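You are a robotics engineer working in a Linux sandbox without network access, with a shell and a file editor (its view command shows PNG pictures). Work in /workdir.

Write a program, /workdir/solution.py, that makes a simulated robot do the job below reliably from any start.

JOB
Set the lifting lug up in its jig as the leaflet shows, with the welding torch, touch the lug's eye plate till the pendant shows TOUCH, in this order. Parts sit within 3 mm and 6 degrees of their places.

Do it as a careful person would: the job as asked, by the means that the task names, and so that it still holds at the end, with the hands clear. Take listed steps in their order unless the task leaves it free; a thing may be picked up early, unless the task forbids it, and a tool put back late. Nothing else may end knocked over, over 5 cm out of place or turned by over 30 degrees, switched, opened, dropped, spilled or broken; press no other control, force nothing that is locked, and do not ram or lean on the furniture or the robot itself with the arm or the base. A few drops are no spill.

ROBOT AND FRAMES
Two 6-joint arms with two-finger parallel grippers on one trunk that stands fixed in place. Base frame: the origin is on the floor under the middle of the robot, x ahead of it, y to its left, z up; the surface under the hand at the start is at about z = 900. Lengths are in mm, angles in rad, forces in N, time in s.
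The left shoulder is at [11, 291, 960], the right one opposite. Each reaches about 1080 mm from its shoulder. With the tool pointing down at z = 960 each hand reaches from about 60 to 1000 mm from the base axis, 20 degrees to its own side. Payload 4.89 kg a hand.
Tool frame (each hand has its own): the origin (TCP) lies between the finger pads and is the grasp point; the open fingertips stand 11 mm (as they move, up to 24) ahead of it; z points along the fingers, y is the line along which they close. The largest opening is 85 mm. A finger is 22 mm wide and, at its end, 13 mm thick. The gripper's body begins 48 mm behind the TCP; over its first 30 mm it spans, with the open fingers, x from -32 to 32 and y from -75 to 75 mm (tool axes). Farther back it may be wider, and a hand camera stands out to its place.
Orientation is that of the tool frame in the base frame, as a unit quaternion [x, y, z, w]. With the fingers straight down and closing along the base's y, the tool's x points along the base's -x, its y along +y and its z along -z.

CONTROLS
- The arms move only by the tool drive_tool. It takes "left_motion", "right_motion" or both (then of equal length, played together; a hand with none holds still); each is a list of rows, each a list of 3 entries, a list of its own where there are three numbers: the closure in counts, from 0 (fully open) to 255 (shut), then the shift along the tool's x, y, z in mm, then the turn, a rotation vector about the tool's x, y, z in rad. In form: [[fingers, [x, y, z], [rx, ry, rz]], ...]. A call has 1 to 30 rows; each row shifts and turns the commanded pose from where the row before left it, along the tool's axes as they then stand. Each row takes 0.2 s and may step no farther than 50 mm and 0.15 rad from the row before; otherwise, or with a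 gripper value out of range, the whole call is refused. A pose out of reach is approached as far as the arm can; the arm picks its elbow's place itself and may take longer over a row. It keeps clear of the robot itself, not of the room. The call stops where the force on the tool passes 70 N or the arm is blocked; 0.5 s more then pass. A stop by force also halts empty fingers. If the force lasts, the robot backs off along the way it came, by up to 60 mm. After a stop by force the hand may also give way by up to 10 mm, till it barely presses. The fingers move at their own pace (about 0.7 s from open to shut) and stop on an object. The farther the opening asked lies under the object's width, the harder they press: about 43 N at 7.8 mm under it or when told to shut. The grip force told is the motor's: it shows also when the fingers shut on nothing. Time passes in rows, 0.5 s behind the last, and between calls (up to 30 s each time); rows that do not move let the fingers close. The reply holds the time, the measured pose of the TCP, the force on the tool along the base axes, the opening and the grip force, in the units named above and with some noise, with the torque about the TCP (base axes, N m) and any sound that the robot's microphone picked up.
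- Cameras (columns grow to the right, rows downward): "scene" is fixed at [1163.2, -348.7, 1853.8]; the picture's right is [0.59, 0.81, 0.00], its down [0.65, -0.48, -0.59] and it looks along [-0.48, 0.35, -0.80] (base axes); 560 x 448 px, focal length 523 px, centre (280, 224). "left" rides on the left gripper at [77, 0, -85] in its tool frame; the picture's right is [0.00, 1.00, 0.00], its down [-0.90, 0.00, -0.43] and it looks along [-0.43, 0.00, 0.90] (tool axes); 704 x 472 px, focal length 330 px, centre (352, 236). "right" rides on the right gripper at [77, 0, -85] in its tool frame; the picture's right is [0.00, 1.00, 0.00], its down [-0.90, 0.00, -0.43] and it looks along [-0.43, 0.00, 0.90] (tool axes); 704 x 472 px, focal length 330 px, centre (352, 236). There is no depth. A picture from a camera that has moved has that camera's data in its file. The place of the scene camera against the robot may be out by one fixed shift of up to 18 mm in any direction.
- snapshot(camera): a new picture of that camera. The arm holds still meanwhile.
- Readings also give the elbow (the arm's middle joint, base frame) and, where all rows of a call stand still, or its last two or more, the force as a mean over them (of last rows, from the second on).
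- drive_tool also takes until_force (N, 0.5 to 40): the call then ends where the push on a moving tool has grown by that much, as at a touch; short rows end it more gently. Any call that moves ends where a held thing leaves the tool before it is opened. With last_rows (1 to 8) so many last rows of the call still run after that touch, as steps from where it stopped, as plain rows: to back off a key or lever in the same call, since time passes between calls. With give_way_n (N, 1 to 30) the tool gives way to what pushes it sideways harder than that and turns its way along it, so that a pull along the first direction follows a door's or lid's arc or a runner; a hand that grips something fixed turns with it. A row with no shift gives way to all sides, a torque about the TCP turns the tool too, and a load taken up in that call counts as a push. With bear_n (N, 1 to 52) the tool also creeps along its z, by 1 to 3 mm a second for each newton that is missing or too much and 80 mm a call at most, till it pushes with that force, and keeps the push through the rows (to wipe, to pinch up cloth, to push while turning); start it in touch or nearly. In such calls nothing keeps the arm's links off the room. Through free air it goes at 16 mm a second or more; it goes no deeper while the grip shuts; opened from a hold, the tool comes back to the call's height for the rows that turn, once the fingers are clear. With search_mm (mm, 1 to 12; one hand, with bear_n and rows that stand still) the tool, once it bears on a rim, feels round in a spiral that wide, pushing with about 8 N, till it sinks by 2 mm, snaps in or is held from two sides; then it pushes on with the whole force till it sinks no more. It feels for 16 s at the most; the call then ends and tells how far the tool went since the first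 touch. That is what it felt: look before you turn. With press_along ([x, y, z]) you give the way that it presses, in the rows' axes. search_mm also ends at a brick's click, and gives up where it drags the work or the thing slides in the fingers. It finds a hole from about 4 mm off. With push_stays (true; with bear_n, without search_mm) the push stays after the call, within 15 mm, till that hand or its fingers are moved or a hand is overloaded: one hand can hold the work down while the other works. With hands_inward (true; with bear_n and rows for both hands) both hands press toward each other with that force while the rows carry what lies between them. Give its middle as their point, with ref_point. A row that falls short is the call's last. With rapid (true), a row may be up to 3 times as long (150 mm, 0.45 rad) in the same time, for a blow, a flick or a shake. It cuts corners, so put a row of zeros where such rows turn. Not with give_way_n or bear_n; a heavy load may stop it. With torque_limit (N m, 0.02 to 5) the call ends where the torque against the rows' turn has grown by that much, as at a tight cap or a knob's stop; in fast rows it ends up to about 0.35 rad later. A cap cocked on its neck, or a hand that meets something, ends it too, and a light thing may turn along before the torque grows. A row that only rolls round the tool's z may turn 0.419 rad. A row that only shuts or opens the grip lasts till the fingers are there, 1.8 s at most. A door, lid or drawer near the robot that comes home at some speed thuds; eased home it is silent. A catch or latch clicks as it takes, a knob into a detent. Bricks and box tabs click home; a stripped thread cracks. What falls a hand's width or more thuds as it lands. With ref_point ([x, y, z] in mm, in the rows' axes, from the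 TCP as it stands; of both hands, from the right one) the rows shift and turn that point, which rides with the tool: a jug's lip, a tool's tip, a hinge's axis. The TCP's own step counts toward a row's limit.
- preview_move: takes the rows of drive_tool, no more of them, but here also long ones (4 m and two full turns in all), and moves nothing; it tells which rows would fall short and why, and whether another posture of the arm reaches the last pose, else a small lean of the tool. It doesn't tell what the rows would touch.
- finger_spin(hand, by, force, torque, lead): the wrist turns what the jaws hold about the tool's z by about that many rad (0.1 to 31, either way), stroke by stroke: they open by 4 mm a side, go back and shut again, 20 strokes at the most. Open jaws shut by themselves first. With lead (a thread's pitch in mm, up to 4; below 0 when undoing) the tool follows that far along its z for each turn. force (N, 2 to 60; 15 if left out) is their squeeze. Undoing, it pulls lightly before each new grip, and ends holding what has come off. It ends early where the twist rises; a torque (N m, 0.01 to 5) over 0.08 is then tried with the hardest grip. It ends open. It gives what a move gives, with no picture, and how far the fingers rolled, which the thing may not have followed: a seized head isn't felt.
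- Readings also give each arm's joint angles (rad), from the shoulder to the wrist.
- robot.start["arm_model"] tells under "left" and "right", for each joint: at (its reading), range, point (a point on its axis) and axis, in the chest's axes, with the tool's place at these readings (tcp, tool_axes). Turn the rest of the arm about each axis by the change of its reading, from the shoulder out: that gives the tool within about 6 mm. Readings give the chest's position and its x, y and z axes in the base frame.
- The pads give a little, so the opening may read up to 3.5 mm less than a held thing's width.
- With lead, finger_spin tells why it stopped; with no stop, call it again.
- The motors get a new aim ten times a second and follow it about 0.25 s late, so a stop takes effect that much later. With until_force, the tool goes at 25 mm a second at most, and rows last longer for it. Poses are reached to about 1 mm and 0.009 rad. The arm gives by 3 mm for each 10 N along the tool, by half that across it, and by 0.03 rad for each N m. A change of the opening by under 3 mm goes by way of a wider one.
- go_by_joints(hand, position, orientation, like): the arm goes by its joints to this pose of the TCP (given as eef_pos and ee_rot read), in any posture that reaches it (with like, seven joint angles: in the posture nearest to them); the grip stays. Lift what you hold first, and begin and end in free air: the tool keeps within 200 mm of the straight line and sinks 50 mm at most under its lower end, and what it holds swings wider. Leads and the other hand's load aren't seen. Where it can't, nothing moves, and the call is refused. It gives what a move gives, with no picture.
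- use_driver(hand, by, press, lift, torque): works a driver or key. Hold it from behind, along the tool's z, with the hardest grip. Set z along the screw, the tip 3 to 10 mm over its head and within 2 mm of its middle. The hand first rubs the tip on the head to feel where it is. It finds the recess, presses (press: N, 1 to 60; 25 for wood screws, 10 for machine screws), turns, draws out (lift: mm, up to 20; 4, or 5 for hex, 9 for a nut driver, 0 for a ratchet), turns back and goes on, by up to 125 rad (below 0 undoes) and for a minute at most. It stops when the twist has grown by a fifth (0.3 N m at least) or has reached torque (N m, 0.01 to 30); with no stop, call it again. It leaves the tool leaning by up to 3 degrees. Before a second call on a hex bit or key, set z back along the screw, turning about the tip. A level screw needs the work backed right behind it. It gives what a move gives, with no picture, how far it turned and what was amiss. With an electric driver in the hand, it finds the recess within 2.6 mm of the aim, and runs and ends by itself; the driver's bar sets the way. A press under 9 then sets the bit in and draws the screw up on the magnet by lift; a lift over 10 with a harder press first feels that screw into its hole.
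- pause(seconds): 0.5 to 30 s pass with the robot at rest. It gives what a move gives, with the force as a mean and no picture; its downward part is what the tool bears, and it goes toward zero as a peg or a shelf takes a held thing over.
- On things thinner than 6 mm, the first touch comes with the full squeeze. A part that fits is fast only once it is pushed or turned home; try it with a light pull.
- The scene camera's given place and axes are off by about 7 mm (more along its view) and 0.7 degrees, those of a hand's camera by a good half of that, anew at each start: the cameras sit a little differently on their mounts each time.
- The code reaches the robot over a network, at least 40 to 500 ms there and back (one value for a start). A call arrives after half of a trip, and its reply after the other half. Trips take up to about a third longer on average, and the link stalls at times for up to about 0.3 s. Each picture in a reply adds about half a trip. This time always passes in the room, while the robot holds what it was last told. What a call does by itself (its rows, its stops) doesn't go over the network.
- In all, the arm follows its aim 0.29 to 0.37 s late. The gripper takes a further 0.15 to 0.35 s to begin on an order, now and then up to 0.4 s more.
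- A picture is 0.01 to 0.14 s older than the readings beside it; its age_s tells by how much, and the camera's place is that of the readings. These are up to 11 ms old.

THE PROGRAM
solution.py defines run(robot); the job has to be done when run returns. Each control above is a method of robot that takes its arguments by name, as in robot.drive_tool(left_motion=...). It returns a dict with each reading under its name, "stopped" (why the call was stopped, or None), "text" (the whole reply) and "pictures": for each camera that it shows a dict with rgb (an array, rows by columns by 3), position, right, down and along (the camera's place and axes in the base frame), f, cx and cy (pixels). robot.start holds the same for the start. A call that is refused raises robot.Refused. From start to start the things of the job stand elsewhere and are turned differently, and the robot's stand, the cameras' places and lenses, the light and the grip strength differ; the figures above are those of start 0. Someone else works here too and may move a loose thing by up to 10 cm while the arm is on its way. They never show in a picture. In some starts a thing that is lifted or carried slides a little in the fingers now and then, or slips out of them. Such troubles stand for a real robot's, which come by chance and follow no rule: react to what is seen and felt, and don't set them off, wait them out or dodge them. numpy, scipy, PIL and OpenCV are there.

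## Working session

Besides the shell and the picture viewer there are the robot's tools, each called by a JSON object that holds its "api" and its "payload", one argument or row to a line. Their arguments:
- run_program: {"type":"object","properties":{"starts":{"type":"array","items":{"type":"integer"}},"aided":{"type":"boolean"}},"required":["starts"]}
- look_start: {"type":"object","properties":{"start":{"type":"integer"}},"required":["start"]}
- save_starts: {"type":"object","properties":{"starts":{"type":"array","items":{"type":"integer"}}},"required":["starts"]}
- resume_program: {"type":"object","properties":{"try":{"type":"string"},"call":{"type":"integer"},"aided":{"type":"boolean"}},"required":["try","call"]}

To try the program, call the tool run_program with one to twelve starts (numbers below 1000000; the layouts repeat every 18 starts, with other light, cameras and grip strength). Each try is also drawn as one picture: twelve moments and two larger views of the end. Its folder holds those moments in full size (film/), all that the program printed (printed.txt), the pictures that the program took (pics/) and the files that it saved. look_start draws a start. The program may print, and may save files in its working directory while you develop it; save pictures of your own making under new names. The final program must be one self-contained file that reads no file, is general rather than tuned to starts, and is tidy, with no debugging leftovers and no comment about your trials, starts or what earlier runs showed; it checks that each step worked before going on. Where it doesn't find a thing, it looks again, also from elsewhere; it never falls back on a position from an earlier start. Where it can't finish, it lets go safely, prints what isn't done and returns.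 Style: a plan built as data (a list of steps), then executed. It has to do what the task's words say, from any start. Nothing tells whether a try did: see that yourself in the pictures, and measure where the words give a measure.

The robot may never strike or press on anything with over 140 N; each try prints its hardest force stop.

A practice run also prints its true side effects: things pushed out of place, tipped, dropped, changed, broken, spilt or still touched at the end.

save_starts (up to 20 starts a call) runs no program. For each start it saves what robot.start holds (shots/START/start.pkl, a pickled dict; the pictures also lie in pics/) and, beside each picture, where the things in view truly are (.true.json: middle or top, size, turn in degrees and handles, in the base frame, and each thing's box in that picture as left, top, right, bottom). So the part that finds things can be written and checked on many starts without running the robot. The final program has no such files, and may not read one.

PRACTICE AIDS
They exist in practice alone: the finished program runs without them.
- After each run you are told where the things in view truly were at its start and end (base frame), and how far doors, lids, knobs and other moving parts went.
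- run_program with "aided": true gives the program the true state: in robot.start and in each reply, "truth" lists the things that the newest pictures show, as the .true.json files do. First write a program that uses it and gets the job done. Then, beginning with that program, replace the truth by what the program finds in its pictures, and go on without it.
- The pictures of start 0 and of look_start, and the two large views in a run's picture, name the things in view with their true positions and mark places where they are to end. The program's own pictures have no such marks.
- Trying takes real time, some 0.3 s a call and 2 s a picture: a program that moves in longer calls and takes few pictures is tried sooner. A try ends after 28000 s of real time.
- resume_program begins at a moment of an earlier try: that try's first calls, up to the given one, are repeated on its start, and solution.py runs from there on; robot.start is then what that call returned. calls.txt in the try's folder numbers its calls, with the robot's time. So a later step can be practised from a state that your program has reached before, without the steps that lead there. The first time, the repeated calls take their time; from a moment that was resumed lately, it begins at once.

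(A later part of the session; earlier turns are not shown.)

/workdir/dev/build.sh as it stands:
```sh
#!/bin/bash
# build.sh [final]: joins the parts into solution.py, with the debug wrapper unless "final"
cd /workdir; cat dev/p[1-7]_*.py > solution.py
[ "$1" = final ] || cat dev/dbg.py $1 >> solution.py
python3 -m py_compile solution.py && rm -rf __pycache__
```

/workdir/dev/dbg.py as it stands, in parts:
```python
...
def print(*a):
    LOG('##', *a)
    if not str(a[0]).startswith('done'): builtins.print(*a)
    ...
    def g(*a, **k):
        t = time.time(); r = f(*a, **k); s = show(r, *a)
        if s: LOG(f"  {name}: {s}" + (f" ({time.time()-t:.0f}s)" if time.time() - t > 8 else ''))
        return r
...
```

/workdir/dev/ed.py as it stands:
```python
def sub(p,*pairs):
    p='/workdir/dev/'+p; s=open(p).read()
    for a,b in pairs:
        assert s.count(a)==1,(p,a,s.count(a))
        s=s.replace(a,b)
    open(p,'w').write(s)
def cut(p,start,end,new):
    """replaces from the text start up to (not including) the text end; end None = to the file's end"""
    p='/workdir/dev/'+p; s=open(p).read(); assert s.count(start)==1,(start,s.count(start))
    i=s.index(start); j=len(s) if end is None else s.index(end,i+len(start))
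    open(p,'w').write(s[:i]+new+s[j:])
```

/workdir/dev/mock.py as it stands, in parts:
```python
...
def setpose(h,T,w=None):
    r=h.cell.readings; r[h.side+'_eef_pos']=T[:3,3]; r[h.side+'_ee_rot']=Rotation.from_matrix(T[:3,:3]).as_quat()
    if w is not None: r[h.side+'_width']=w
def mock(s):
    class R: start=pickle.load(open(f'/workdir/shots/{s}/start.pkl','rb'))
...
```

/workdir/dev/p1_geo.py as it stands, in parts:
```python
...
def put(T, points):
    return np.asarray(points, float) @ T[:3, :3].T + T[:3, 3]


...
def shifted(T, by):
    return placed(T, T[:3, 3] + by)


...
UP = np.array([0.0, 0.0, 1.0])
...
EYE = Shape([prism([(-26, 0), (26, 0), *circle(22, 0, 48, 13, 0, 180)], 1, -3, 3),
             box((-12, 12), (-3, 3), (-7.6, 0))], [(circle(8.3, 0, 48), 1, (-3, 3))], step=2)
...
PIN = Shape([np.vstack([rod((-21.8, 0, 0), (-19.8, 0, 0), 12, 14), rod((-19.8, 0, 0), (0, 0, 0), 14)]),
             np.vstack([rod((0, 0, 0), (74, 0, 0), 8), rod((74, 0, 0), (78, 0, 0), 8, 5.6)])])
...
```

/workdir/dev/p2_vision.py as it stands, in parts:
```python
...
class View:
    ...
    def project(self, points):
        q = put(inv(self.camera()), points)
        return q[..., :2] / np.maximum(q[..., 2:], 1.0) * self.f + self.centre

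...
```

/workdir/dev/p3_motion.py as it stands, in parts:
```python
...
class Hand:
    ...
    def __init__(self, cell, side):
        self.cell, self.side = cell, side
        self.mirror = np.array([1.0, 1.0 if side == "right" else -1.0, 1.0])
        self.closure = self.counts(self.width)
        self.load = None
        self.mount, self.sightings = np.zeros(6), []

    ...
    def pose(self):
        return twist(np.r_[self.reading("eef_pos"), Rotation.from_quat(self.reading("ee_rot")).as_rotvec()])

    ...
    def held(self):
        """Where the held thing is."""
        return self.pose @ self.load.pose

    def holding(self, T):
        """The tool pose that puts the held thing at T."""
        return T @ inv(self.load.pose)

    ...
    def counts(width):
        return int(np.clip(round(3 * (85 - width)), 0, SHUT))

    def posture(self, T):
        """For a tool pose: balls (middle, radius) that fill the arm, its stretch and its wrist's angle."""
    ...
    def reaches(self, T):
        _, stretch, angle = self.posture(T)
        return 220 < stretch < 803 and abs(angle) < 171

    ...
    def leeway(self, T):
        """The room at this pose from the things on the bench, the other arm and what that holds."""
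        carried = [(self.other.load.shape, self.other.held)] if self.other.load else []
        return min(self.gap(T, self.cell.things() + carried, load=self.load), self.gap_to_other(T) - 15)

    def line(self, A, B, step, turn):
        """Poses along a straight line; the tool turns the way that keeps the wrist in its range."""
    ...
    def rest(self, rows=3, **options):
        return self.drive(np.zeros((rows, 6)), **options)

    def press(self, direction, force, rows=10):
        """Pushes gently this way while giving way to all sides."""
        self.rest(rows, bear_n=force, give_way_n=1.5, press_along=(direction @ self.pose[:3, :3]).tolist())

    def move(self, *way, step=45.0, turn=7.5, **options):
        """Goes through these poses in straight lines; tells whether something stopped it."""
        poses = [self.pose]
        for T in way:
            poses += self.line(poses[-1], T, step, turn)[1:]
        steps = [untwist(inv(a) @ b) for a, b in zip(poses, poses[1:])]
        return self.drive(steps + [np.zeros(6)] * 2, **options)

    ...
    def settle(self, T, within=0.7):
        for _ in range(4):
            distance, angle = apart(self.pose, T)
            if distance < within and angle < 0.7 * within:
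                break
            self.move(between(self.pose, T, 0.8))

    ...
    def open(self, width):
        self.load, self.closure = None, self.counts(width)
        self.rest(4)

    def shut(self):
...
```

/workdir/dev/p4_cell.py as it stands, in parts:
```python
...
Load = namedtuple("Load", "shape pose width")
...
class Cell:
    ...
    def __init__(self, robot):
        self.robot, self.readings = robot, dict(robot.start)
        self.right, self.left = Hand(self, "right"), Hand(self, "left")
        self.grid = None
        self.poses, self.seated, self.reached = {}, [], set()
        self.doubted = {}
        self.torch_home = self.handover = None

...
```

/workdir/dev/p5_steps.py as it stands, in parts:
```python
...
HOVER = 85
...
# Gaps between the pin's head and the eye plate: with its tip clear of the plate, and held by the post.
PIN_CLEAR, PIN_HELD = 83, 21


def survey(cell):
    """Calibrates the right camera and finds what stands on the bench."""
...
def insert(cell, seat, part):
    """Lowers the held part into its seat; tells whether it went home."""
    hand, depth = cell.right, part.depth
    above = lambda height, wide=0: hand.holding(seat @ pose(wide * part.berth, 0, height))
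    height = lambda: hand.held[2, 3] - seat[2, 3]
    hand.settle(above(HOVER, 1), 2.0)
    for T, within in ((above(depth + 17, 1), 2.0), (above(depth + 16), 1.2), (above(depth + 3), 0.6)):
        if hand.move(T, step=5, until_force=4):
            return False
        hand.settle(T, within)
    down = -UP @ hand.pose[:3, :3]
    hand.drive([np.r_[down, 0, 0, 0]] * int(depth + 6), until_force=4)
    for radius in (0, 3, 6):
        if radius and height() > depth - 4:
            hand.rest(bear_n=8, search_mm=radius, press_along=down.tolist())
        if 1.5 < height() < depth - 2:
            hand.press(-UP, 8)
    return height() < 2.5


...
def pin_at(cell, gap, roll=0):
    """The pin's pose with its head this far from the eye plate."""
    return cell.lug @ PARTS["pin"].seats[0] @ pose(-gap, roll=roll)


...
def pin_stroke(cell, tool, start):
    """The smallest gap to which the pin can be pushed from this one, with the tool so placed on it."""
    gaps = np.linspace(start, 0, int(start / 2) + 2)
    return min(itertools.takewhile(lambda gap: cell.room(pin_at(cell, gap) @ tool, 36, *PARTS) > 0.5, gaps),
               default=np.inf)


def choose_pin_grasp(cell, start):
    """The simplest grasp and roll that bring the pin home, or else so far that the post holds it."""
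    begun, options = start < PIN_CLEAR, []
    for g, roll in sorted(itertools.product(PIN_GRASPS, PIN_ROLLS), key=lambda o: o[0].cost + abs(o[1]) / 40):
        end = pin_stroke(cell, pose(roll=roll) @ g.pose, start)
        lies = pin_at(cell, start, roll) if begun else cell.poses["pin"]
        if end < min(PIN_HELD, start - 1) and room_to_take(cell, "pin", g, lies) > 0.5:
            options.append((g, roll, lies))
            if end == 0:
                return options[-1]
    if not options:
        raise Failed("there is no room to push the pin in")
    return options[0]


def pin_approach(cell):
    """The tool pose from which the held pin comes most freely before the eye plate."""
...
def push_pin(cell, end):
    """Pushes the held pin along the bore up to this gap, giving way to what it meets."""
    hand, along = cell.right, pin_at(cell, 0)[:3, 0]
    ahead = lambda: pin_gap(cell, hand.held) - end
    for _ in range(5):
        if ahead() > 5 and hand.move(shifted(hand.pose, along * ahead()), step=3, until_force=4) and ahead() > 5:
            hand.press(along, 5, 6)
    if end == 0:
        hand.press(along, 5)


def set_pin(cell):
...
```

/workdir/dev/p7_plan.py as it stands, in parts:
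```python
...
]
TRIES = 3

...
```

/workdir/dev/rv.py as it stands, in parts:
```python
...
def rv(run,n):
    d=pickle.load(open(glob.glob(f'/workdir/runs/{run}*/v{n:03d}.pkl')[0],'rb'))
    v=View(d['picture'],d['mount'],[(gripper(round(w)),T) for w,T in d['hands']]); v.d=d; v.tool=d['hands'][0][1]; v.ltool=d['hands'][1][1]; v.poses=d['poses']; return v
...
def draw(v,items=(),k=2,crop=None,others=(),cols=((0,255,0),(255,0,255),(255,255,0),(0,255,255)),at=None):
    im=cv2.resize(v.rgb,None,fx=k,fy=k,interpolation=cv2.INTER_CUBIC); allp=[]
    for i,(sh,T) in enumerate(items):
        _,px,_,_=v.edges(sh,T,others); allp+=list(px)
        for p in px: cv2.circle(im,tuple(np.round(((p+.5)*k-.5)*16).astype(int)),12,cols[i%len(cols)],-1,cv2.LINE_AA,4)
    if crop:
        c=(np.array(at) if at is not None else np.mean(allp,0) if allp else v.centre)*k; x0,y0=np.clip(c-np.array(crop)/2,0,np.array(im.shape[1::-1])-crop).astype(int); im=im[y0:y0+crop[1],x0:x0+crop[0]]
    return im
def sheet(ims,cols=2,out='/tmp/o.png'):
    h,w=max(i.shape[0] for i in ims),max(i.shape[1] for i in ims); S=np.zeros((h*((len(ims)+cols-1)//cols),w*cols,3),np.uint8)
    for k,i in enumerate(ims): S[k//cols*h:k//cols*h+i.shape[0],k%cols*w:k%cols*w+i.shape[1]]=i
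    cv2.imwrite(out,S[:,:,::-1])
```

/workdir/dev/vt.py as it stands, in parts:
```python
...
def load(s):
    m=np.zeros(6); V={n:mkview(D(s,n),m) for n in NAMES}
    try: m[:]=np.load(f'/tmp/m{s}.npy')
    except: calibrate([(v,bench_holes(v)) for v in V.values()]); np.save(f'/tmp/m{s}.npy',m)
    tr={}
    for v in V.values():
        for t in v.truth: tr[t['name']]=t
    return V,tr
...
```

{"api": "run_program", "payload": {
  "starts": [3,38,42,43],
  "aided": true
}}

```text
start 3: the program ran to its end; ended at 520 s after 210 calls; force stops 0; side effects: none; picture: runs/025_start3/film.png
truly, at the start (base frame, mm): lug jig middle [535.0, 115.0, 946.0], turned -90.0 degrees; slotted pad middle [456.0, -146.0, 912.0], turned -179.0 degrees; eye plate middle [583.0, -205.0, 949.0], turned -90.0 degrees; gusset middle [583.0, -52.0, 929.0], turned 0.0 degrees; gusset middle [583.0, -112.0, 929.0], turned 0.0 degrees; locating pin middle [511.0, -215.0, 930.0], turned -90.0 degrees; welding torch middle [904.0, 188.0, 917.0], turned 118.0 degrees; parts board middle [535.0, -150.0, 915.0], turned -90.0 degrees; arc enable button middle [682.0, -224.0, 961.0], slid to -0.0 (shut 0.0, open 2.0); clear button middle [683.0, -259.0, 963.0], slid to -0.0 (shut 0.0, open 2.0)
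truly, at the end (base frame, mm): lug jig middle [535.0, 115.0, 946.0], turned -90.0 degrees; slotted pad middle [525.0, 114.0, 920.0], turned 90.0 degrees; eye plate middle [525.0, 115.0, 955.0], turned -90.0 degrees; gusset middle [510.0, 114.0, 936.0], turned 180.0 degrees; gusset middle [541.0, 115.0, 936.0], turned 0.0 degrees; locating pin middle [547.0, 115.0, 972.0], turned -90.0 degrees; welding torch middle [904.0, 188.0, 917.0], turned 118.0 degrees; steel base plate middle [691.0, 253.0, 905.0], turned -90.0 degrees; upright steel tab middle [732.0, 245.0, 929.0], turned -90.0 degrees; parts board middle [535.0, -150.0, 915.0], turned -90.0 degrees; red welding magnet middle [780.0, 282.0, 943.0], turned 0.0 degrees; short stop pin middle [679.0, 370.0, 910.0], turned -90.0 degrees; torch nozzle middle [837.0, 46.0, 917.0], turned 118.0 degrees; leaflet middle [535.0, 455.0, 1033.0], turned -90.0 degrees; arc enable button middle [682.0, -224.0, 961.0], slid to -0.0 (shut 0.0, open 2.0); voltage trim knob middle [722.0, -214.0, 971.0], turned to -0.0 degrees (shut -90.0, open 90.0)
truly, parts that move: arc enable button slides from 0 (shut) to 2 (open) mm: -0 at the start, -0 to -0 on the way, -0 at the end; clear button slides from 0 (shut) to 2 (open) mm: -0 at the start, -0 to -0 on the way, -0 at the end; voltage trim knob turns from -90 (shut) to 90 (open) degrees: -0 at the start, -0 to -0 on the way, -0 at the end; gas test button slides from 0 (shut) to 2 (open) mm: -0 at the start, -0 to -0 on the way, -0 at the end; pendant power switch turns from -12 (shut) to 12 (open) degrees: 12 at the start, 12 to 12 on the way, 12 at the end; wire jog button slides from 0 (shut) to 2 (open) mm: -0 at the start, -0 to -0 on the way, -0 at the end; jog direction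 switch turns from -12 (shut) to 12 (open) degrees: -12 at the start, -12 to -12 on the way, -12 at the end; emergency stop button slides from 0 (shut) to 5 (open) mm: 0 at the start, 0 to 0 on the way, 0 at the end
not done: push the pin through the eye plate and the post; take the torch; touch the eye plate till the pendant shows TOUCH; put the torch back; look the lug over and take the hands clear
calls 210 pics 41 real 847 cpu 100

start 38: the program ran to its end; ended at 483 s after 202 calls; force stops 0; side effects: none; picture: runs/025_start38/film.png
truly, at the start (base frame, mm): lug jig middle [585.0, 15.0, 946.0], turned -90.0 degrees; slotted pad middle [514.0, -153.0, 920.0], turned 179.0 degrees; eye plate middle [633.0, -305.0, 949.0], turned -90.0 degrees; gusset middle [633.0, -152.0, 929.0], turned 0.0 degrees; gusset middle [633.0, -212.0, 929.0], turned 0.0 degrees; locating pin middle [561.0, -314.0, 930.0], turned -90.0 degrees; welding torch middle [954.0, 88.0, 917.0], turned 118.0 degrees; parts board middle [585.0, -250.0, 915.0], turned -90.0 degrees; arc enable button middle [732.0, -324.0, 961.0], slid to -0.0 (shut 0.0, open 2.0); clear button middle [733.0, -359.0, 963.0], slid to -0.0 (shut 0.0, open 2.0); gas test button middle [735.0, -394.0, 961.0], slid to -0.0 (shut 0.0, open 2.0); voltage trim knob middle [772.0, -314.0, 971.0], turned to -0.0 degrees (shut -90.0, open 90.0); leaflet middle [585.0, 355.0, 1033.0], turned -90.0 degrees; wire jog button middle [736.0, -429.0, 961.0], slid to -0.0 (shut 0.0, open 2.0); control pendant middle [781.0, -375.0, 933.0], turned -88.0 degrees; jog direction switch middle [777.0, -430.0, 964.0], turned to -12.0 degrees (shut -12.0, open 12.0)
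truly, at the end (base frame, mm): lug jig middle [585.0, 15.0, 946.0], turned -90.0 degrees; slotted pad middle [575.0, 15.0, 920.0], turned 90.0 degrees; eye plate middle [575.0, 15.0, 955.0], turned -90.0 degrees; gusset middle [560.0, 15.0, 936.0], turned -180.0 degrees; gusset middle [590.0, 15.0, 936.0], turned 0.0 degrees; locating pin middle [598.0, 16.0, 972.0], turned -91.0 degrees; welding torch middle [954.0, 88.0, 917.0], turned 118.0 degrees; steel base plate middle [740.0, 153.0, 905.0], turned -90.0 degrees; upright steel tab middle [782.0, 145.0, 929.0], turned -90.0 degrees; parts board middle [585.0, -250.0, 915.0], turned -90.0 degrees; red welding magnet middle [830.0, 182.0, 943.0], turned 0.0 degrees; short stop pin middle [729.0, 270.0, 910.0], turned -90.0 degrees; torch nozzle middle [887.0, -53.0, 917.0], turned 118.0 degrees; leaflet middle [585.0, 355.0, 1033.0], turned -90.0 degrees; arc enable button middle [732.0, -324.0, 961.0], slid to -0.0 (shut 0.0, open 2.0); voltage trim knob middle [772.0, -314.0, 971.0], turned to -0.0 degrees (shut -90.0, open 90.0)
truly, parts that move: arc enable button slides from 0 (shut) to 2 (open) mm: -0 at the start, -0 to -0 on the way, -0 at the end; clear button slides from 0 (shut) to 2 (open) mm: -0 at the start, -0 to -0 on the way, -0 at the end; gas test button slides from 0 (shut) to 2 (open) mm: -0 at the start, -0 to -0 on the way, -0 at the end; voltage trim knob turns from -90 (shut) to 90 (open) degrees: -0 at the start, -0 to -0 on the way, -0 at the end; wire jog button slides from 0 (shut) to 2 (open) mm: -0 at the start, -0 to -0 on the way, -0 at the end; jog direction switch turns from -12 (shut) to 12 (open) degrees: -12 at the start, -12 to -12 on the way, -12 at the end; pendant power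 switch turns from -12 (shut) to 12 (open) degrees: 12 at the start, 12 to 12 on the way, 12 at the end; emergency stop button slides from 0 (shut) to 5 (open) mm: 0 at the start, 0 to 0 on the way, 0 at the end
not done: push the pin through the eye plate and the post; take the torch; touch the eye plate till the pendant shows TOUCH; put the torch back; look the lug over and take the hands clear
calls 202 pics 41 real 775 cpu 105

start 42: the program ran to its end; ended at 387 s after 159 calls; force stops 0; side effects: lg pin is still touched; picture: runs/025_start42/film.png
truly, at the start (base frame, mm): lug jig middle [545.0, 154.0, 946.0], turned 117.0 degrees; slotted pad middle [472.0, -17.0, 920.0], turned 93.0 degrees; eye plate middle [583.0, -155.0, 949.0], turned -90.0 degrees; gusset middle [583.0, -2.0, 929.0], turned 0.0 degrees; gusset middle [583.0, -62.0, 929.0], turned 0.0 degrees; locating pin middle [511.0, -164.0, 930.0], turned -90.0 degrees; welding torch middle [904.0, 238.0, 917.0], turned 118.0 degrees; parts board middle [535.0, -100.0, 915.0], turned -90.0 degrees; arc enable button middle [682.0, -174.0, 961.0], slid to -0.0 (shut 0.0, open 2.0); clear button middle [683.0, -209.0, 963.0], slid to -0.0 (shut 0.0, open 2.0); gas test button middle [685.0, -244.0, 961.0], slid to -0.0 (shut 0.0, open 2.0); wire jog button middle [686.0, -279.0, 961.0], slid to -0.0 (shut 0.0, open 2.0); voltage trim knob middle [722.0, -164.0, 971.0], turned to -0.0 degrees (shut -90.0, open 90.0); jog direction switch middle [727.0, -280.0, 964.0], turned to -12.0 degrees (shut -12.0, open 12.0); control pendant middle [731.0, -225.0, 933.0], turned -88.0 degrees; pendant power switch middle [762.0, -164.0, 964.0], turned to 12.0 degrees (shut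 -12.0, open 12.0)
truly, at the end (base frame, mm): lug jig middle [545.0, 154.0, 946.0], turned 117.0 degrees; slotted pad middle [554.0, 159.0, 920.0], turned -63.0 degrees; eye plate middle [554.0, 159.0, 955.0], turned 117.0 degrees; gusset middle [567.0, 166.0, 936.0], turned 27.0 degrees; gusset middle [540.0, 152.0, 936.0], turned -153.0 degrees; locating pin middle [511.0, -164.0, 990.0], turned -90.0 degrees; welding torch middle [904.0, 238.0, 917.0], turned 118.0 degrees; parts board middle [535.0, -100.0, 915.0], turned -90.0 degrees; arc enable button middle [682.0, -174.0, 961.0], slid to -0.0 (shut 0.0, open 2.0); clear button middle [683.0, -209.0, 963.0], slid to -0.0 (shut 0.0, open 2.0); gas test button middle [685.0, -244.0, 961.0], slid to -0.0 (shut 0.0, open 2.0); wire jog button middle [686.0, -279.0, 961.0], slid to -0.0 (shut 0.0, open 2.0); voltage trim knob middle [722.0, -164.0, 971.0], turned to -0.0 degrees (shut -90.0, open 90.0); control pendant middle [731.0, -225.0, 933.0], turned -88.0 degrees; jog direction switch middle [727.0, -280.0, 964.0], turned to -12.0 degrees (shut -12.0, open 12.0); pendant power switch middle [762.0, -164.0, 964.0], turned to 12.0 degrees (shut -12.0, open 12.0)
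truly, parts that move: arc enable button slides from 0 (shut) to 2 (open) mm: -0 at the start, -0 to -0 on the way, -0 at the end; clear button slides from 0 (shut) to 2 (open) mm: -0 at the start, -0 to -0 on the way, -0 at the end; gas test button slides from 0 (shut) to 2 (open) mm: -0 at the start, -0 to -0 on the way, -0 at the end; wire jog button slides from 0 (shut) to 2 (open) mm: -0 at the start, -0 to -0 on the way, -0 at the end; voltage trim knob turns from -90 (shut) to 90 (open) degrees: -0 at the start, -0 to -0 on the way, -0 at the end; jog direction switch turns from -12 (shut) to 12 (open) degrees: -12 at the start, -12 to -12 on the way, -12 at the end; pendant power switch turns from -12 (shut) to 12 (open) degrees: 12 at the start, 12 to 12 on the way, 12 at the end; emergency stop button slides from 0 (shut) to 5 (open) mm: 0 at the start, 0 to 0 on the way, 0 at the end
trouble (push the pin through the eye plate and the post): there is no free way for the right arm
trouble (push the pin through the eye plate and the post): there is no free way for the right arm
trouble (push the pin through the eye plate and the post): there is no free way for the right arm
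not done: push the pin through the eye plate and the post; take the torch; touch the eye plate till the pendant shows TOUCH; put the torch back; look the lug over and take the hands clear
calls 159 pics 32 real 663 cpu 86

start 43: the program ran to its end; ended at 300 s after 120 calls; force stops 0; side effects: lg gusset0 is still touched; picture: runs/025_start43/film.png
truly, at the start (base frame, mm): lug jig middle [467.0, 39.0, 946.0], turned 165.0 degrees; slotted pad middle [410.0, -163.0, 920.0], turned -43.0 degrees; eye plate middle [533.0, -305.0, 949.0], turned -90.0 degrees; gusset middle [533.0, -152.0, 929.0], turned 0.0 degrees; gusset middle [533.0, -212.0, 929.0], turned 0.0 degrees; locating pin middle [461.0, -315.0, 930.0], turned -90.0 degrees; welding torch middle [854.0, 88.0, 917.0], turned 118.0 degrees; clear button middle [633.0, -359.0, 963.0], slid to -0.0 (shut 0.0, open 2.0); arc enable button middle [632.0, -324.0, 961.0], slid to -0.0 (shut 0.0, open 2.0); gas test button middle [635.0, -394.0, 961.0], slid to -0.0 (shut 0.0, open 2.0); wire jog button middle [636.0, -429.0, 961.0], slid to -0.0 (shut 0.0, open 2.0); voltage trim knob middle [672.0, -314.0, 971.0], turned to -0.0 degrees (shut -90.0, open 90.0); parts board middle [485.0, -250.0, 915.0], turned -90.0 degrees; jog direction switch middle [677.0, -431.0, 964.0], turned to -12.0 degrees (shut -12.0, open 12.0); control pendant middle [681.0, -375.0, 933.0], turned -88.0 degrees; emergency stop button middle [712.0, -429.0, 979.0], slid to 0.0 (shut 0.0, open 5.0)
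truly, at the end (base frame, mm): lug jig middle [467.0, 39.0, 946.0], turned 165.0 degrees; slotted pad middle [470.0, 49.0, 920.0], turned 165.0 degrees; eye plate middle [470.0, 49.0, 955.0], turned 165.0 degrees; gusset middle [465.0, 33.0, 1013.0], turned -105.0 degrees; gusset middle [505.0, -212.0, 921.0], turned -180.0 degrees; locating pin middle [461.0, -314.0, 930.0], turned -90.0 degrees; welding torch middle [854.0, 88.0, 917.0], turned 118.0 degrees; steel base plate middle [641.0, 153.0, 905.0], turned -90.0 degrees; upright steel tab middle [682.0, 145.0, 929.0], turned -90.0 degrees; parts board middle [485.0, -250.0, 915.0], turned -90.0 degrees; red welding magnet middle [730.0, 182.0, 943.0], turned 0.0 degrees; short stop pin middle [629.0, 270.0, 910.0], turned -90.0 degrees; leaflet middle [485.0, 355.0, 1033.0], turned -90.0 degrees; torch nozzle middle [787.0, -54.0, 917.0], turned 118.0 degrees; arc enable button middle [632.0, -324.0, 961.0], slid to -0.0 (shut 0.0, open 2.0); voltage trim knob middle [672.0, -314.0, 971.0], turned to -0.0 degrees (shut -90.0, open 90.0)
truly, parts that move: clear button slides from 0 (shut) to 2 (open) mm: -0 at the start, -0 to -0 on the way, -0 at the end; arc enable button slides from 0 (shut) to 2 (open) mm: -0 at the start, -0 to -0 on the way, -0 at the end; gas test button slides from 0 (shut) to 2 (open) mm: -0 at the start, -0 to -0 on the way, -0 at the end; wire jog button slides from 0 (shut) to 2 (open) mm: -0 at the start, -0 to -0 on the way, -0 at the end; voltage trim knob turns from -90 (shut) to 90 (open) degrees: -0 at the start, -0 to -0 on the way, -0 at the end; jog direction switch turns from -12 (shut) to 12 (open) degrees: -12 at the start, -12 to -12 on the way, -12 at the end;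 emergency stop button slides from 0 (shut) to 5 (open) mm: 0 at the start, 0 to 0 on the way, 0 at the end; pendant power switch turns from -12 (shut) to 12 (open) degrees: 12 at the start, 12 to 12 on the way, 12 at the end
trouble (stand a gusset between the eye plate and the post): the thing slipped out of the fingers
trouble (stand a gusset between the eye plate and the post): the right arm did not get where it was sent
trouble (stand a gusset between the eye plate and the post): the inner gusset did not go in
not done: stand a gusset between the eye plate and the post; stand a gusset on the other side; push the pin through the eye plate and the post; take the torch; touch the eye plate till the pendant shows TOUCH; put the torch back; look the lug over and take the hands clear
calls 120 pics 24 real 519 cpu 75
```

```bash
cd /workdir; grep -A45 "## inner gusset" runs/025_start43/log.txt | cut -c1-200 | head -48; grep -A200 "## pin" runs/025_start3/log.txt | grep -v "look\|BOARD\|PAD\|GUSSET\|JIG" | cut -c1-140 | head -32
```

```text
## inner gusset call 83 t217.4 cpu67
 look 18 right call 85
 look 19 right call 87
  fit BOARD v[18, 19] 0.75 d[-0.1 -0.  -0.1  0.   0.  -0.1] -> [ 484.6 -250.1  900.2] y-90.1 t0.0
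  fit GUSSET v[18, 19] 0.68 d[0.3 0.2 0.  0.2 0.1 0. ] -> [ 532.9 -212.   918.3] y-0.1 t0.3
  choose_grasp: inner gusset [ 9.5  0.  32.   0.  -0.   0. ] cost 0.00
 look 20 right call 89
  fit GUSSET v[20] 0.72 d[ 0.1 -0.  -0.  -0.   0.  -0.1] -> [ 533.  -212.   918.3] y-0.2 t0.3
 c93 t243.0 r [ 543.  -211.9  953.3] y-179.9 t0.3 F[-0.2  0.2  0.8] w19.5 {'until_force': 5}  
  shut: w4.8 F[-0.4  0.   0. ]
## trouble (stand a gusset between the eye plate and the post): the thing slipped out of the fingers
## inner gusset call 98 t251.7 cpu71
 c99 t253.6 r [ 541.7 -212.   969.5] y179.5 t0.5 F[-0.2 -0.2  0.1] w0.2 {} stopped in row 1 (right hand): the held thing left the tool; the commanded pose is now the measured one 
## trouble (stand a gusset between the eye plate and the post): the right arm did not get where it was sent
## inner gusset call 99 t253.6 cpu72
   TRUE locating pin [461.0, -314.0, 930.0] -90.0 90
   TRUE gusset [([505.0, -212.0, 921.0], -180.0, 94)]
 look 21 right call 101
 look 22 right call 103
  fit BOARD v[21, 22] 0.76 d[-0.1  0.1 -0.   0.  -0.   0. ] -> [ 484.7 -249.9  900.2] y-90.1 t0.0
  fit GUSSET v[21, 22] 0.25 d[ 0.9 -0.  -0.  -0.1  0.  -0. ] -> [ 533.6 -212.   918.2] y-0.1 t0.1
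  fit GUSSET v[21, 22] 0.67 d[-0.1  0.   0.  -0.3  0.1  0. ] -> [ 532.8 -152.   918.3] y-0.1 t0.3
  choose_grasp: inner gusset [ 9.5  0.  32.   0.  -0.   0. ] cost 0.00
 look 23 right call 105
  fit GUSSET v[23] 0.66 d[ 0.4  0.1 -0.  -0.   0.  -0. ] -> [ 533.2 -151.9  918.3] y-0.1 t0.3
 c109 t276.4 r [ 541.9 -151.1  953.8] y179.5 t0.5 F[-0.4 -0.4  0.2] w20.0 {'until_force': 5}  
  shut: w4.8 F[ 0.   0.2 -0.5]
   TRUE gusset [([464.0, 29.0, 1020.0], -105.0, 0)]
 look 24 right call 115
  fit GUSSET v[24] 0.82 d[-0.2  0.   0.6 -0.   1.7 -0. ] -> [ 464.2   29.4 1009.7] y-104.5 t2.4
  fit JIG v[24] 0.90 d[-0.5  0.1 -0.1  0.1  0.1  0. ] -> [467.3  39.  900. ] y165.1 t0.1
  settle: [-0.6 -0.2  1.1 -0.3  0.2 -0.2]
 c116 t292.6 r [463.7  21.5 982.3] y75.0 t0.2 F[ 1.  -0.3 -1.1] w4.8 {'until_force': 4}  
 c118 t295.4 r [462.4  24.8 981. ] y75.5 t0.1 F[-0.3  1.   0.7] w4.8 {'until_force': 4}  
 c119 t297.0 r [462.6  24.  973.3] y75.1 t0.5 F[0.1 0.6 0. ] w4.8 {'until_force': 4} stopped in row 4 (right hand): the force on the tool changed by as much as was asked; the commanded pose now l 
  insert: False [ 0.2 -0.3 15.8 -0.3  0.1 -0.1] (12s)
## trouble (stand a gusset between the eye plate and the post): the inner gusset did not go in
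## not done: stand a gusset between the eye plate and the post; stand a gusset on the other side; push the pin through the eye plate and the post; take the torch; touch the eye plate till the pendant 
## pin call 149 t367.8 cpu78
  fit PIN v[30, 31] 0.79 d[-0.2 -0.   0.1  0.  -0.1 -0. ] -> [ 483.5 -214.5  930.3] y0.1 t0.1
  choose_pin_grasp: 83.0 [-13.    0.   16.3   0.   -0.    0. ] roll 0
  fit PIN v[32] 0.74 d[ 0.5 -0.1 -0.   0.  -0.   0. ] -> [ 484.  -214.5  930.3] y0.1 t0.1
 c159 t393.8 r [ 471.3 -213.6  949.2] y179.9 t0.3 F[-0.3  0.5 -0.4] w40.2 {'until_force': 5}  
  shut: w28.1 F[-0.6  0.   1. ]
   TRUE locating pin [468.0, 114.0, 1018.0] -91.0 90
  fit PIN v[33] 0.77 d[-0.2 -0.1  0.2 -0.   0.1 -0.4] -> [ 440.3  113.8 1018.9] y-0.5 t0.2
 c171 t421.9 r [506.8 114.6 987.9] y-179.7 t0.4 F[-0.4 -0.3  0.9] w27.4 {'until_force': 4} stopped in row 29 (right hand): the force on the 
 c172 t424.8 r [513.3 114.8 988.6] y-179.5 t0.4 F[-3.3  0.4  0. ] w27.4 {'bear_n': 5, 'give_way_n': 1.5}  
  push_pin: None end 0.0 gap -4.0 (18s)
   TRUE locating pin [548.0, 115.0, 972.0] -90.0 90
   TRUE gusset [([510.0, 114.0, 936.0], 180.0, 0), ([541.0, 115.0, 936.0], 0.0, 0)]
  fit EYE v[34, 35] 0.81 d[-0.2 -0.1 -0.3 -0.1  0.1  0.2] -> [525.5 114.4 924.7] y-89.8 t0.1
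  fit PIN v[34, 35] 0.75 d[-2.6  0.6 -0.5 -0.   0.  -0.2] -> [519.9 114.9 972.6] y-0.2 t0.1
  best PIN v[34, 35] 0.75 d[ 1.2  0.6 -0.5 -0.   0.  -0.2] -> [519.9 114.9 972.6] y-0.2 t0.2
## pin call 179 t441.2 cpu87
  choose_pin_grasp: 2.6 [-13.    0.   16.3   0.   -0.    0. ] roll 0
  fit PIN v[36] 0.68 d[-0.5  0.8 -0.  -0.  -0.  -0.2] -> [519.5 115.2 973.1] y-0.2 t0.1
  settle: [ 0.2 -0.4 -1.1  0.2 -0.2 -0.4]
 c184 t457.0 r [507.5 114.6 994.7] y179.9 t0.2 F[0.8 0.  0.1] w39.4 {'until_force': 5}  
  shut: w27.7 F[-0.1  0.  -0.2]
 c187 t463.6 r [513.3 114.4 990.6] y179.8 t0.5 F[-3.1 -1.5 -0.2] w27.7 {'bear_n': 5, 'give_way_n': 1.5}  
  push_pin: None end 0.0 gap -4.1
   TRUE locating pin [547.0, 114.0, 972.0] -90.0 90
  fit EYE v[37, 38] 0.81 d[-0.2  0.  -0.3  0.   0.2  0.2] -> [525.5 114.6 924.6] y-89.8 t0.1
  fit PIN v[37, 38] 0.75 d[-3.  -0.1 -0.7 -0.   0.   0. ] -> [519.5 114.4 972.3] y0.0 t0.1
  best PIN v[37, 38] 0.75 d[ 0.8 -0.1 -0.7 -0.   0.1  0. ] -> [519.5 114.4 972.3] y0.0 t0.1
## pin call 194 t479.5 cpu93
  choose_pin_grasp: 3.0 [-13.    0.   16.3   0.   -0.    0. ] roll 0
  fit PIN v[39] 0.69 d[-0.3  0.2  0.  -0.  -0.   0.1] -> [519.2 114.7 973. ] y0.1 t0.1
  settle: [-0.4 -0.8 -0.6  0.   0.1  0.2]
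```

```bash
cd /workdir; cat > dev/holds.py <<'E'
# in-hand pose against truth for all pictures with a load: holds.py RUNGLOB
exec(open('/workdir/dev/rv.py').read())
NM={'PAD':'slotted pad','EYE':'eye plate','GUSSET':'gusset','PIN':'locating pin'}
for r in sorted(glob.glob('/workdir/runs/'+sys.argv[1])):
    o=[]
    for f in sorted(glob.glob(r+'/v*.pkl')):
        d=pickle.load(open(f,'rb')); L=d['load'][0]
        if L and L[0] in NM:
            T=d['hands'][0][1]@L[1]; m=put(T,globals()[L[0]].middle)
            c=[t for t in d['truth'] if t['name']==NM[L[0]] and norm(t['centre']-m)<40]
            if c: e=(c[0]['centre']-m)@T[:3,:3]; o.append(f"{f[-7:-4]}{L[0][:2]}({e[0]:.0f},{e[2]:.0f},t{c[0]['tilt']%90 if c[0]['tilt']%90<45 else c[0]['tilt']%90-90})")
    print(r.split('/')[-1],*o)
E
python3 dev/holds.py '02[45]*'; cat > /tmp/a.py <<'E'
exec(open('/workdir/dev/rv.py').read())
a,b=rv('025_start3',34),rv('025_start3',35); c,d=rv('025_start43',21),rv('025_start43',22)
sheet([draw(v,[],2,(600,450),at=v.project(np.array(p))) for v,p in ((a,(530,115,965.)),(b,(530,115,965.)),(c,(505,-212,921.)),(d,(505,-212,921.)))])
E
python3 /tmp/a.py; cat > /tmp/b.py <<'E'
exec(open('/workdir/dev/mock.py').read())
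s=pickle.load(open(sorted(glob.glob('/workdir/runs/025_start42/state*.pkl'))[-1],'rb'))
c=mock(6); c.poses=s['poses']; c.seated=s['seated']; R=c.right; ld=s['hands'][0][2]; R.load=Load(PIN,*ld[1:])
setpose(R,R.holding(pose(483,-164,990)),28); A=pin_approach(c); print(A[:3,3],R.posture(A)[1:],R.posture(R.pose)[1:],R.leeway(A),R.leeway(R.pose))
for z in (1050,1110):
    way=[shifted(R.pose,UP*(z-R.pose[2,3])),shifted(A,UP*(z-A[2,3])),A]
    print([(round(R.posture(P)[1]),round(R.leeway(P))) for a,b in zip([R.pose,*way],way) for P in R.line(a,b,20,10)[1:]])
E
python3 /tmp/b.py
```

```text
024_start3 009PA(0,-0,t1) 015EY(-0,-0,t1) 021GU(-0,-0,t1) 027GU(-0,-0,t0) 033PI(0,-0,t1)
024_start40 009PA(-0,0,t0) 015EY(-1,0,t0) 021GU(-1,1,t1) 027GU(-0,1,t0)
024_start41 009PA(1,-1,t1) 015EY(-1,1,t0) 021GU(-1,1,t0) 027GU(-1,1,t0) 033PI(0,0,t0)
025_start3 009PA(0,-0,t0) 015EY(-0,-0,t0) 021GU(-0,-0,t1) 027GU(0,-1,t0) 033PI(-1,-1,t0)
025_start38 009PA(0,-1,t1) 015EY(-1,-1,t0) 021GU(0,0,t1) 027GU(-0,0,t0) 033PI(0,-1,t0)
025_start42 009PA(-0,1,t1) 015EY(-0,1,t1) 021GU(0,-0,t4) 027GU(-0,1,t0)
025_start43 009PA(-1,-1,t0) 015EY(0,1,t0) 024GU(0,-0,t0)
[ 641.4  204.6 1032.9] (np.float64(807.5912819344433), np.float64(169.057877530817)) (np.float64(463.21026978947793), np.float64(-15.922885638972012)) 15.225735968116325 30.0
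[(472, 30), (482, 30), (492, 30), (505, 30), (518, 30), (531, 30), (545, 30), (559, 30), (574, 30), (588, 30), (603, 30), (619, 30), (634, 30), (650, 30), (666, 30), (682, 30), (698, 30), (714, 30), (730, 30), (747, 30), (764, 30), (781, 30), (797, 30), (814, 23), (808, 15)]
[(474, 30), (486, 30), (497, 30), (509, 30), (522, 30), (534, 30), (546, 30), (558, 30), (571, 30), (583, 30), (597, 30), (610, 30), (624, 30), (638, 30), (653, 30), (667, 30), (682, 30), (697, 30), (713, 30), (728, 30), (744, 30), (760, 30), (776, 30), (792, 30), (808, 30), (824, 30), (841, 21), (832, 21), (823, 19), (815, 22), (808, 15)]
```

View /tmp/o.png

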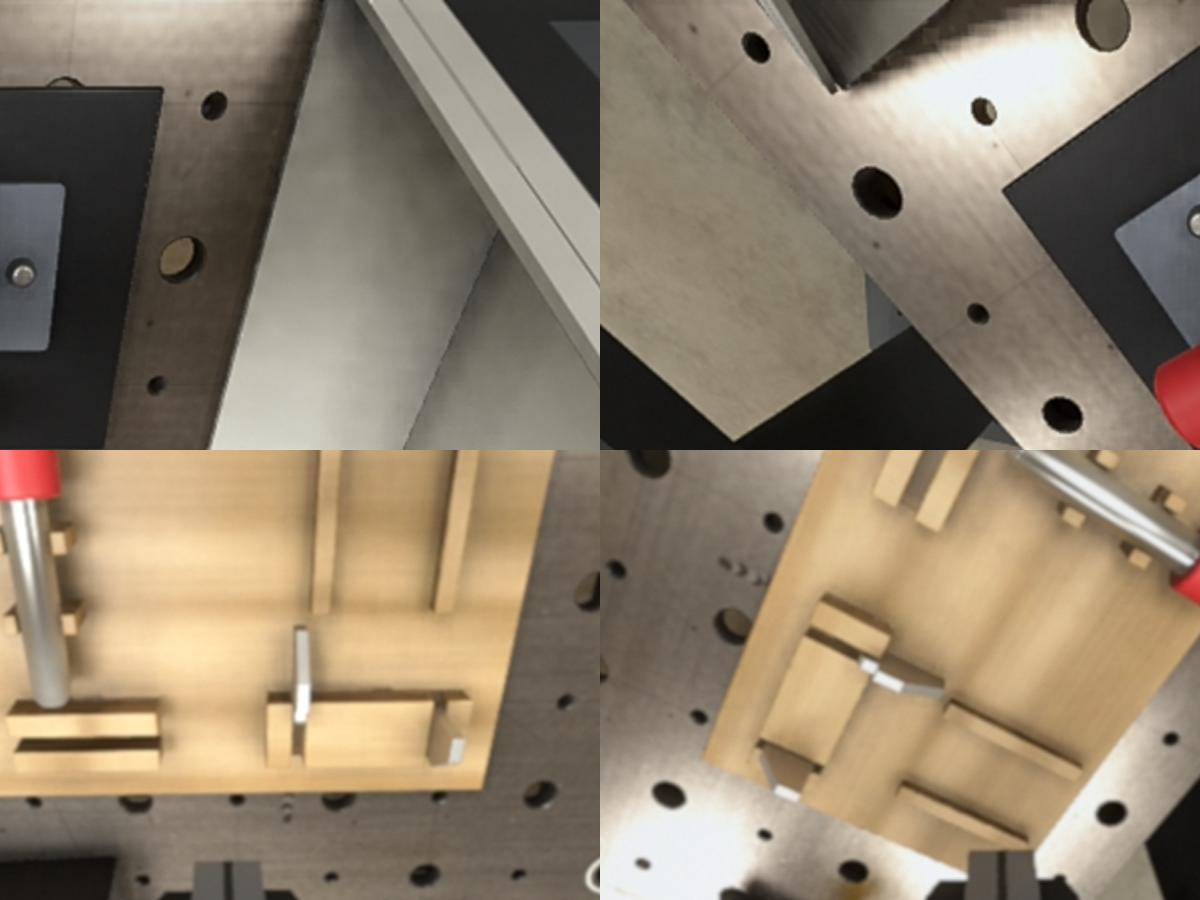

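```bash
cd /workdir; sed -i "s#glob.glob(f'/workdir/runs/{run}\*/v{n:03d}.pkl')\[0\]#sorted(glob.glob(f'/workdir/runs/{run}*/v{n:03d}.pkl'),key=len)[0]#" dev/rv.py; cat > /tmp/a.py <<'E'
exec(open('/workdir/dev/rv.py').read())
vs=[rv('025_start3',n) for n in (34,35,37,38)]
sheet([draw(v,[(EYE,v.poses['eye plate'])],3,(600,400),at=v.project(np.array((540,115,970.)))) for v in vs])
E
python3 /tmp/a.py; grep -h "c1[6-9][0-9].*\(until\|bear\)\|TRUE loc\|fit PIN v\[.*,\|push_pin" runs/025_start38/log.txt | cut -c1-140
```

```text
  fit PIN v[30, 31] 0.80 d[-0.1 -0.   0.3  0.  -0.  -0. ] -> [ 533.1 -314.5  930.7] y-0.0 t0.0
   TRUE locating pin [519.0, 16.0, 1016.0] -90.0 90
 c160 t389.6 r [563.7  15.4 990.2] y179.9 t0.6 F[-3.2  0.5 -3.3] w27.7 {'bear_n': 5, 'give_way_n': 1.5}  
  push_pin: None end 0.0 gap -4.5 (21s)
   TRUE locating pin [598.0, 16.0, 972.0] -90.0 90
  fit PIN v[34, 35] 0.52 d[-0.2  0.4 -0.5 -0.   0.  -0.3] -> [572.1  15.6 972.4] y-0.2 t0.1
 c172 t418.6 r [557.2  14.  992.3] y180.0 t0.2 F[ 0.4 -0.5  1.3] w40.6 {'until_force': 5}  
 c176 t426.4 r [563.6  15.3 990. ] y179.9 t0.5 F[-2.8 -1.7  1.2] w27.4 {'bear_n': 5, 'give_way_n': 1.5}  
  push_pin: None end 0.0 gap -3.6
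   TRUE locating pin [598.0, 15.0, 972.0] -90.0 90
  fit PIN v[37, 38] 0.52 d[ 0.  -0.  -0.1  0.   0.   0.1] -> [572.3  15.1 973. ] y0.2 t0.1
 c189 t457.0 r [556.   16.1 992. ] y179.7 t0.3 F[ 0.3  0.9 -0.4] w40.0 {'until_force': 5}  
 c195 t467.4 r [562.5  16.1 989.6] y180.0 t0.1 F[-3.5 -1.3  0.6] w27.5 {'bear_n': 5, 'give_way_n': 1.5}  
  push_pin: None end 0.0 gap -3.5
   TRUE locating pin [598.0, 16.0, 972.0] -91.0 90
  fit PIN v[40, 41] 0.54 d[-0.4  0.6 -0.2 -0.   0.  -0.4] -> [571.9  15.5 972.6] y-0.4 t0.1
```

View /tmp/o.png

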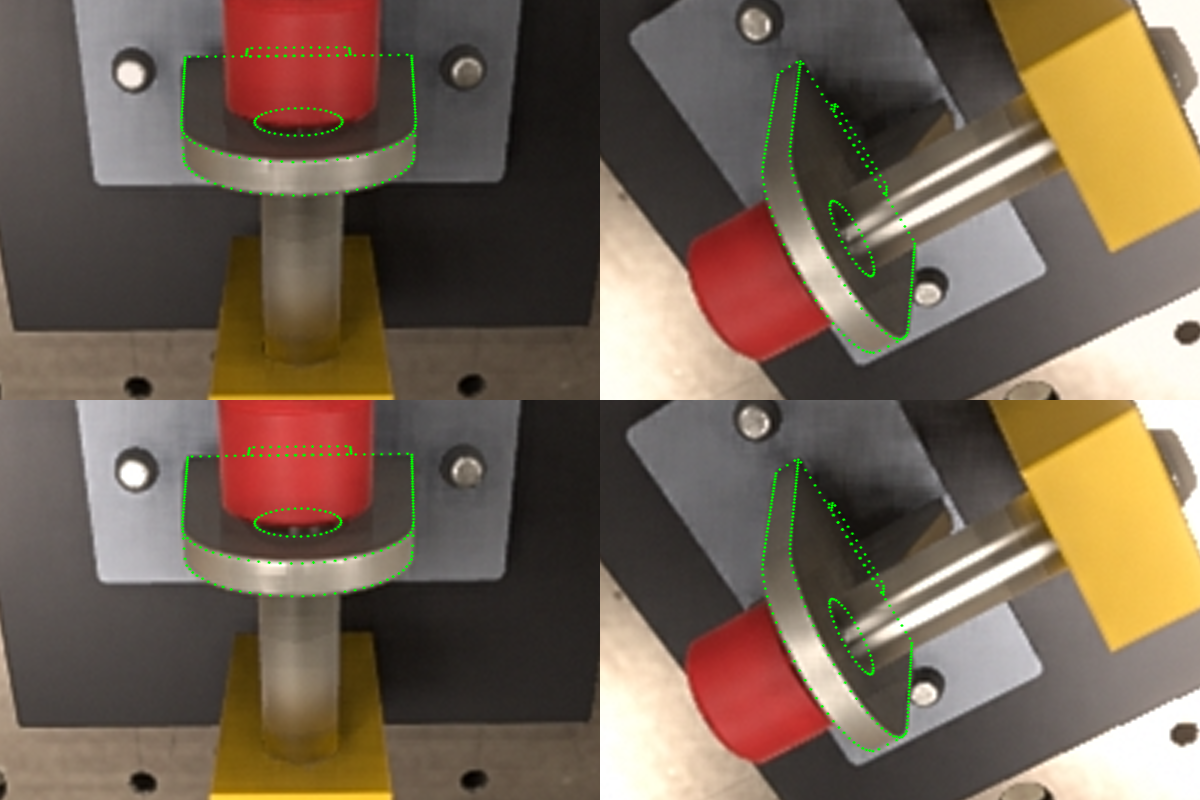

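```bash
cd /workdir; python3 - <<'E'
exec(open('/workdir/dev/ed.py').read())
sub('p5_steps.py',('''        hand.press(along, 5)
''','''        hand.press(along, 5)
        hand.move(shifted(hand.pose, -EYE_PLAY * along), step=0.7)
'''),
('''PIN_CLEAR, PIN_HELD = 83, 21
''','''PIN_CLEAR, PIN_HELD = 83, 21
# How far the eye plate tips in its slot when the pin's head pushes it.
EYE_PLAY = 3.5
'''),
('''        end = pin_stroke(cell, pose(roll=roll) @ g.pose, start)
''','''        tool = pose(roll=roll) @ g.pose
        if not cell.right.reaches(shifted(pin_at(cell, start) @ tool, HOVER * UP)):
            continue
        end = pin_stroke(cell, tool, start)
'''))
cut('p5_steps.py','    for T, within in ((above','    down = ','''    if hand.move(above(depth + 17, 1), step=5, until_force=4):
        return False
    for aside in (0, -1.2, 1.2, -2.2):
        hand.settle(above(depth + 16) @ pose(aside), 0.9)
        if not hand.move(above(depth + 3) @ pose(aside), step=3, until_force=4):
            break
    else:
        return False
    hand.settle(above(depth + 3), 0.7)
''')
sub('p3_motion.py',('''                self.load = None
                raise Dropped''','''                self.cell.lost_at = self.held[:3, 3]
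                self.open(self.load.width + 10)
                raise Dropped'''),
('''        self.load, self.closure = None, self.counts(width)
        self.rest(4)''','''        self.load, self.closure = None, self.counts(width)
        if self.rest(4):
            self.rest(4)'''))
sub('p4_cell.py',("self.torch_home = self.handover = None","self.lost_at = self.torch_home = self.handover = None"))
E
sed -i 's/hand.settle(above(depth + 16) @ pose(aside), 0.9)/hand.settle(above(depth + 16, aside), 0.9)/; s/hand.move(above(depth + 3) @ pose(aside), step=3/hand.move(above(depth + 3, aside), step=3/; s/above = lambda height, wide=0: hand.holding(seat @ pose(wide \* part.berth, 0, height))/above = lambda height, aside=0: hand.holding(seat @ pose(aside, 0, height))/; s/above(HOVER, 1)/above(HOVER, part.berth)/; s/above(depth + 17, 1)/above(depth + 17, part.berth)/' dev/p5_steps.py; sed -i 's/^TRIES = 3/TRIES = 4/' dev/p7_plan.py; dev/build.sh
```

```text
(no output)
```

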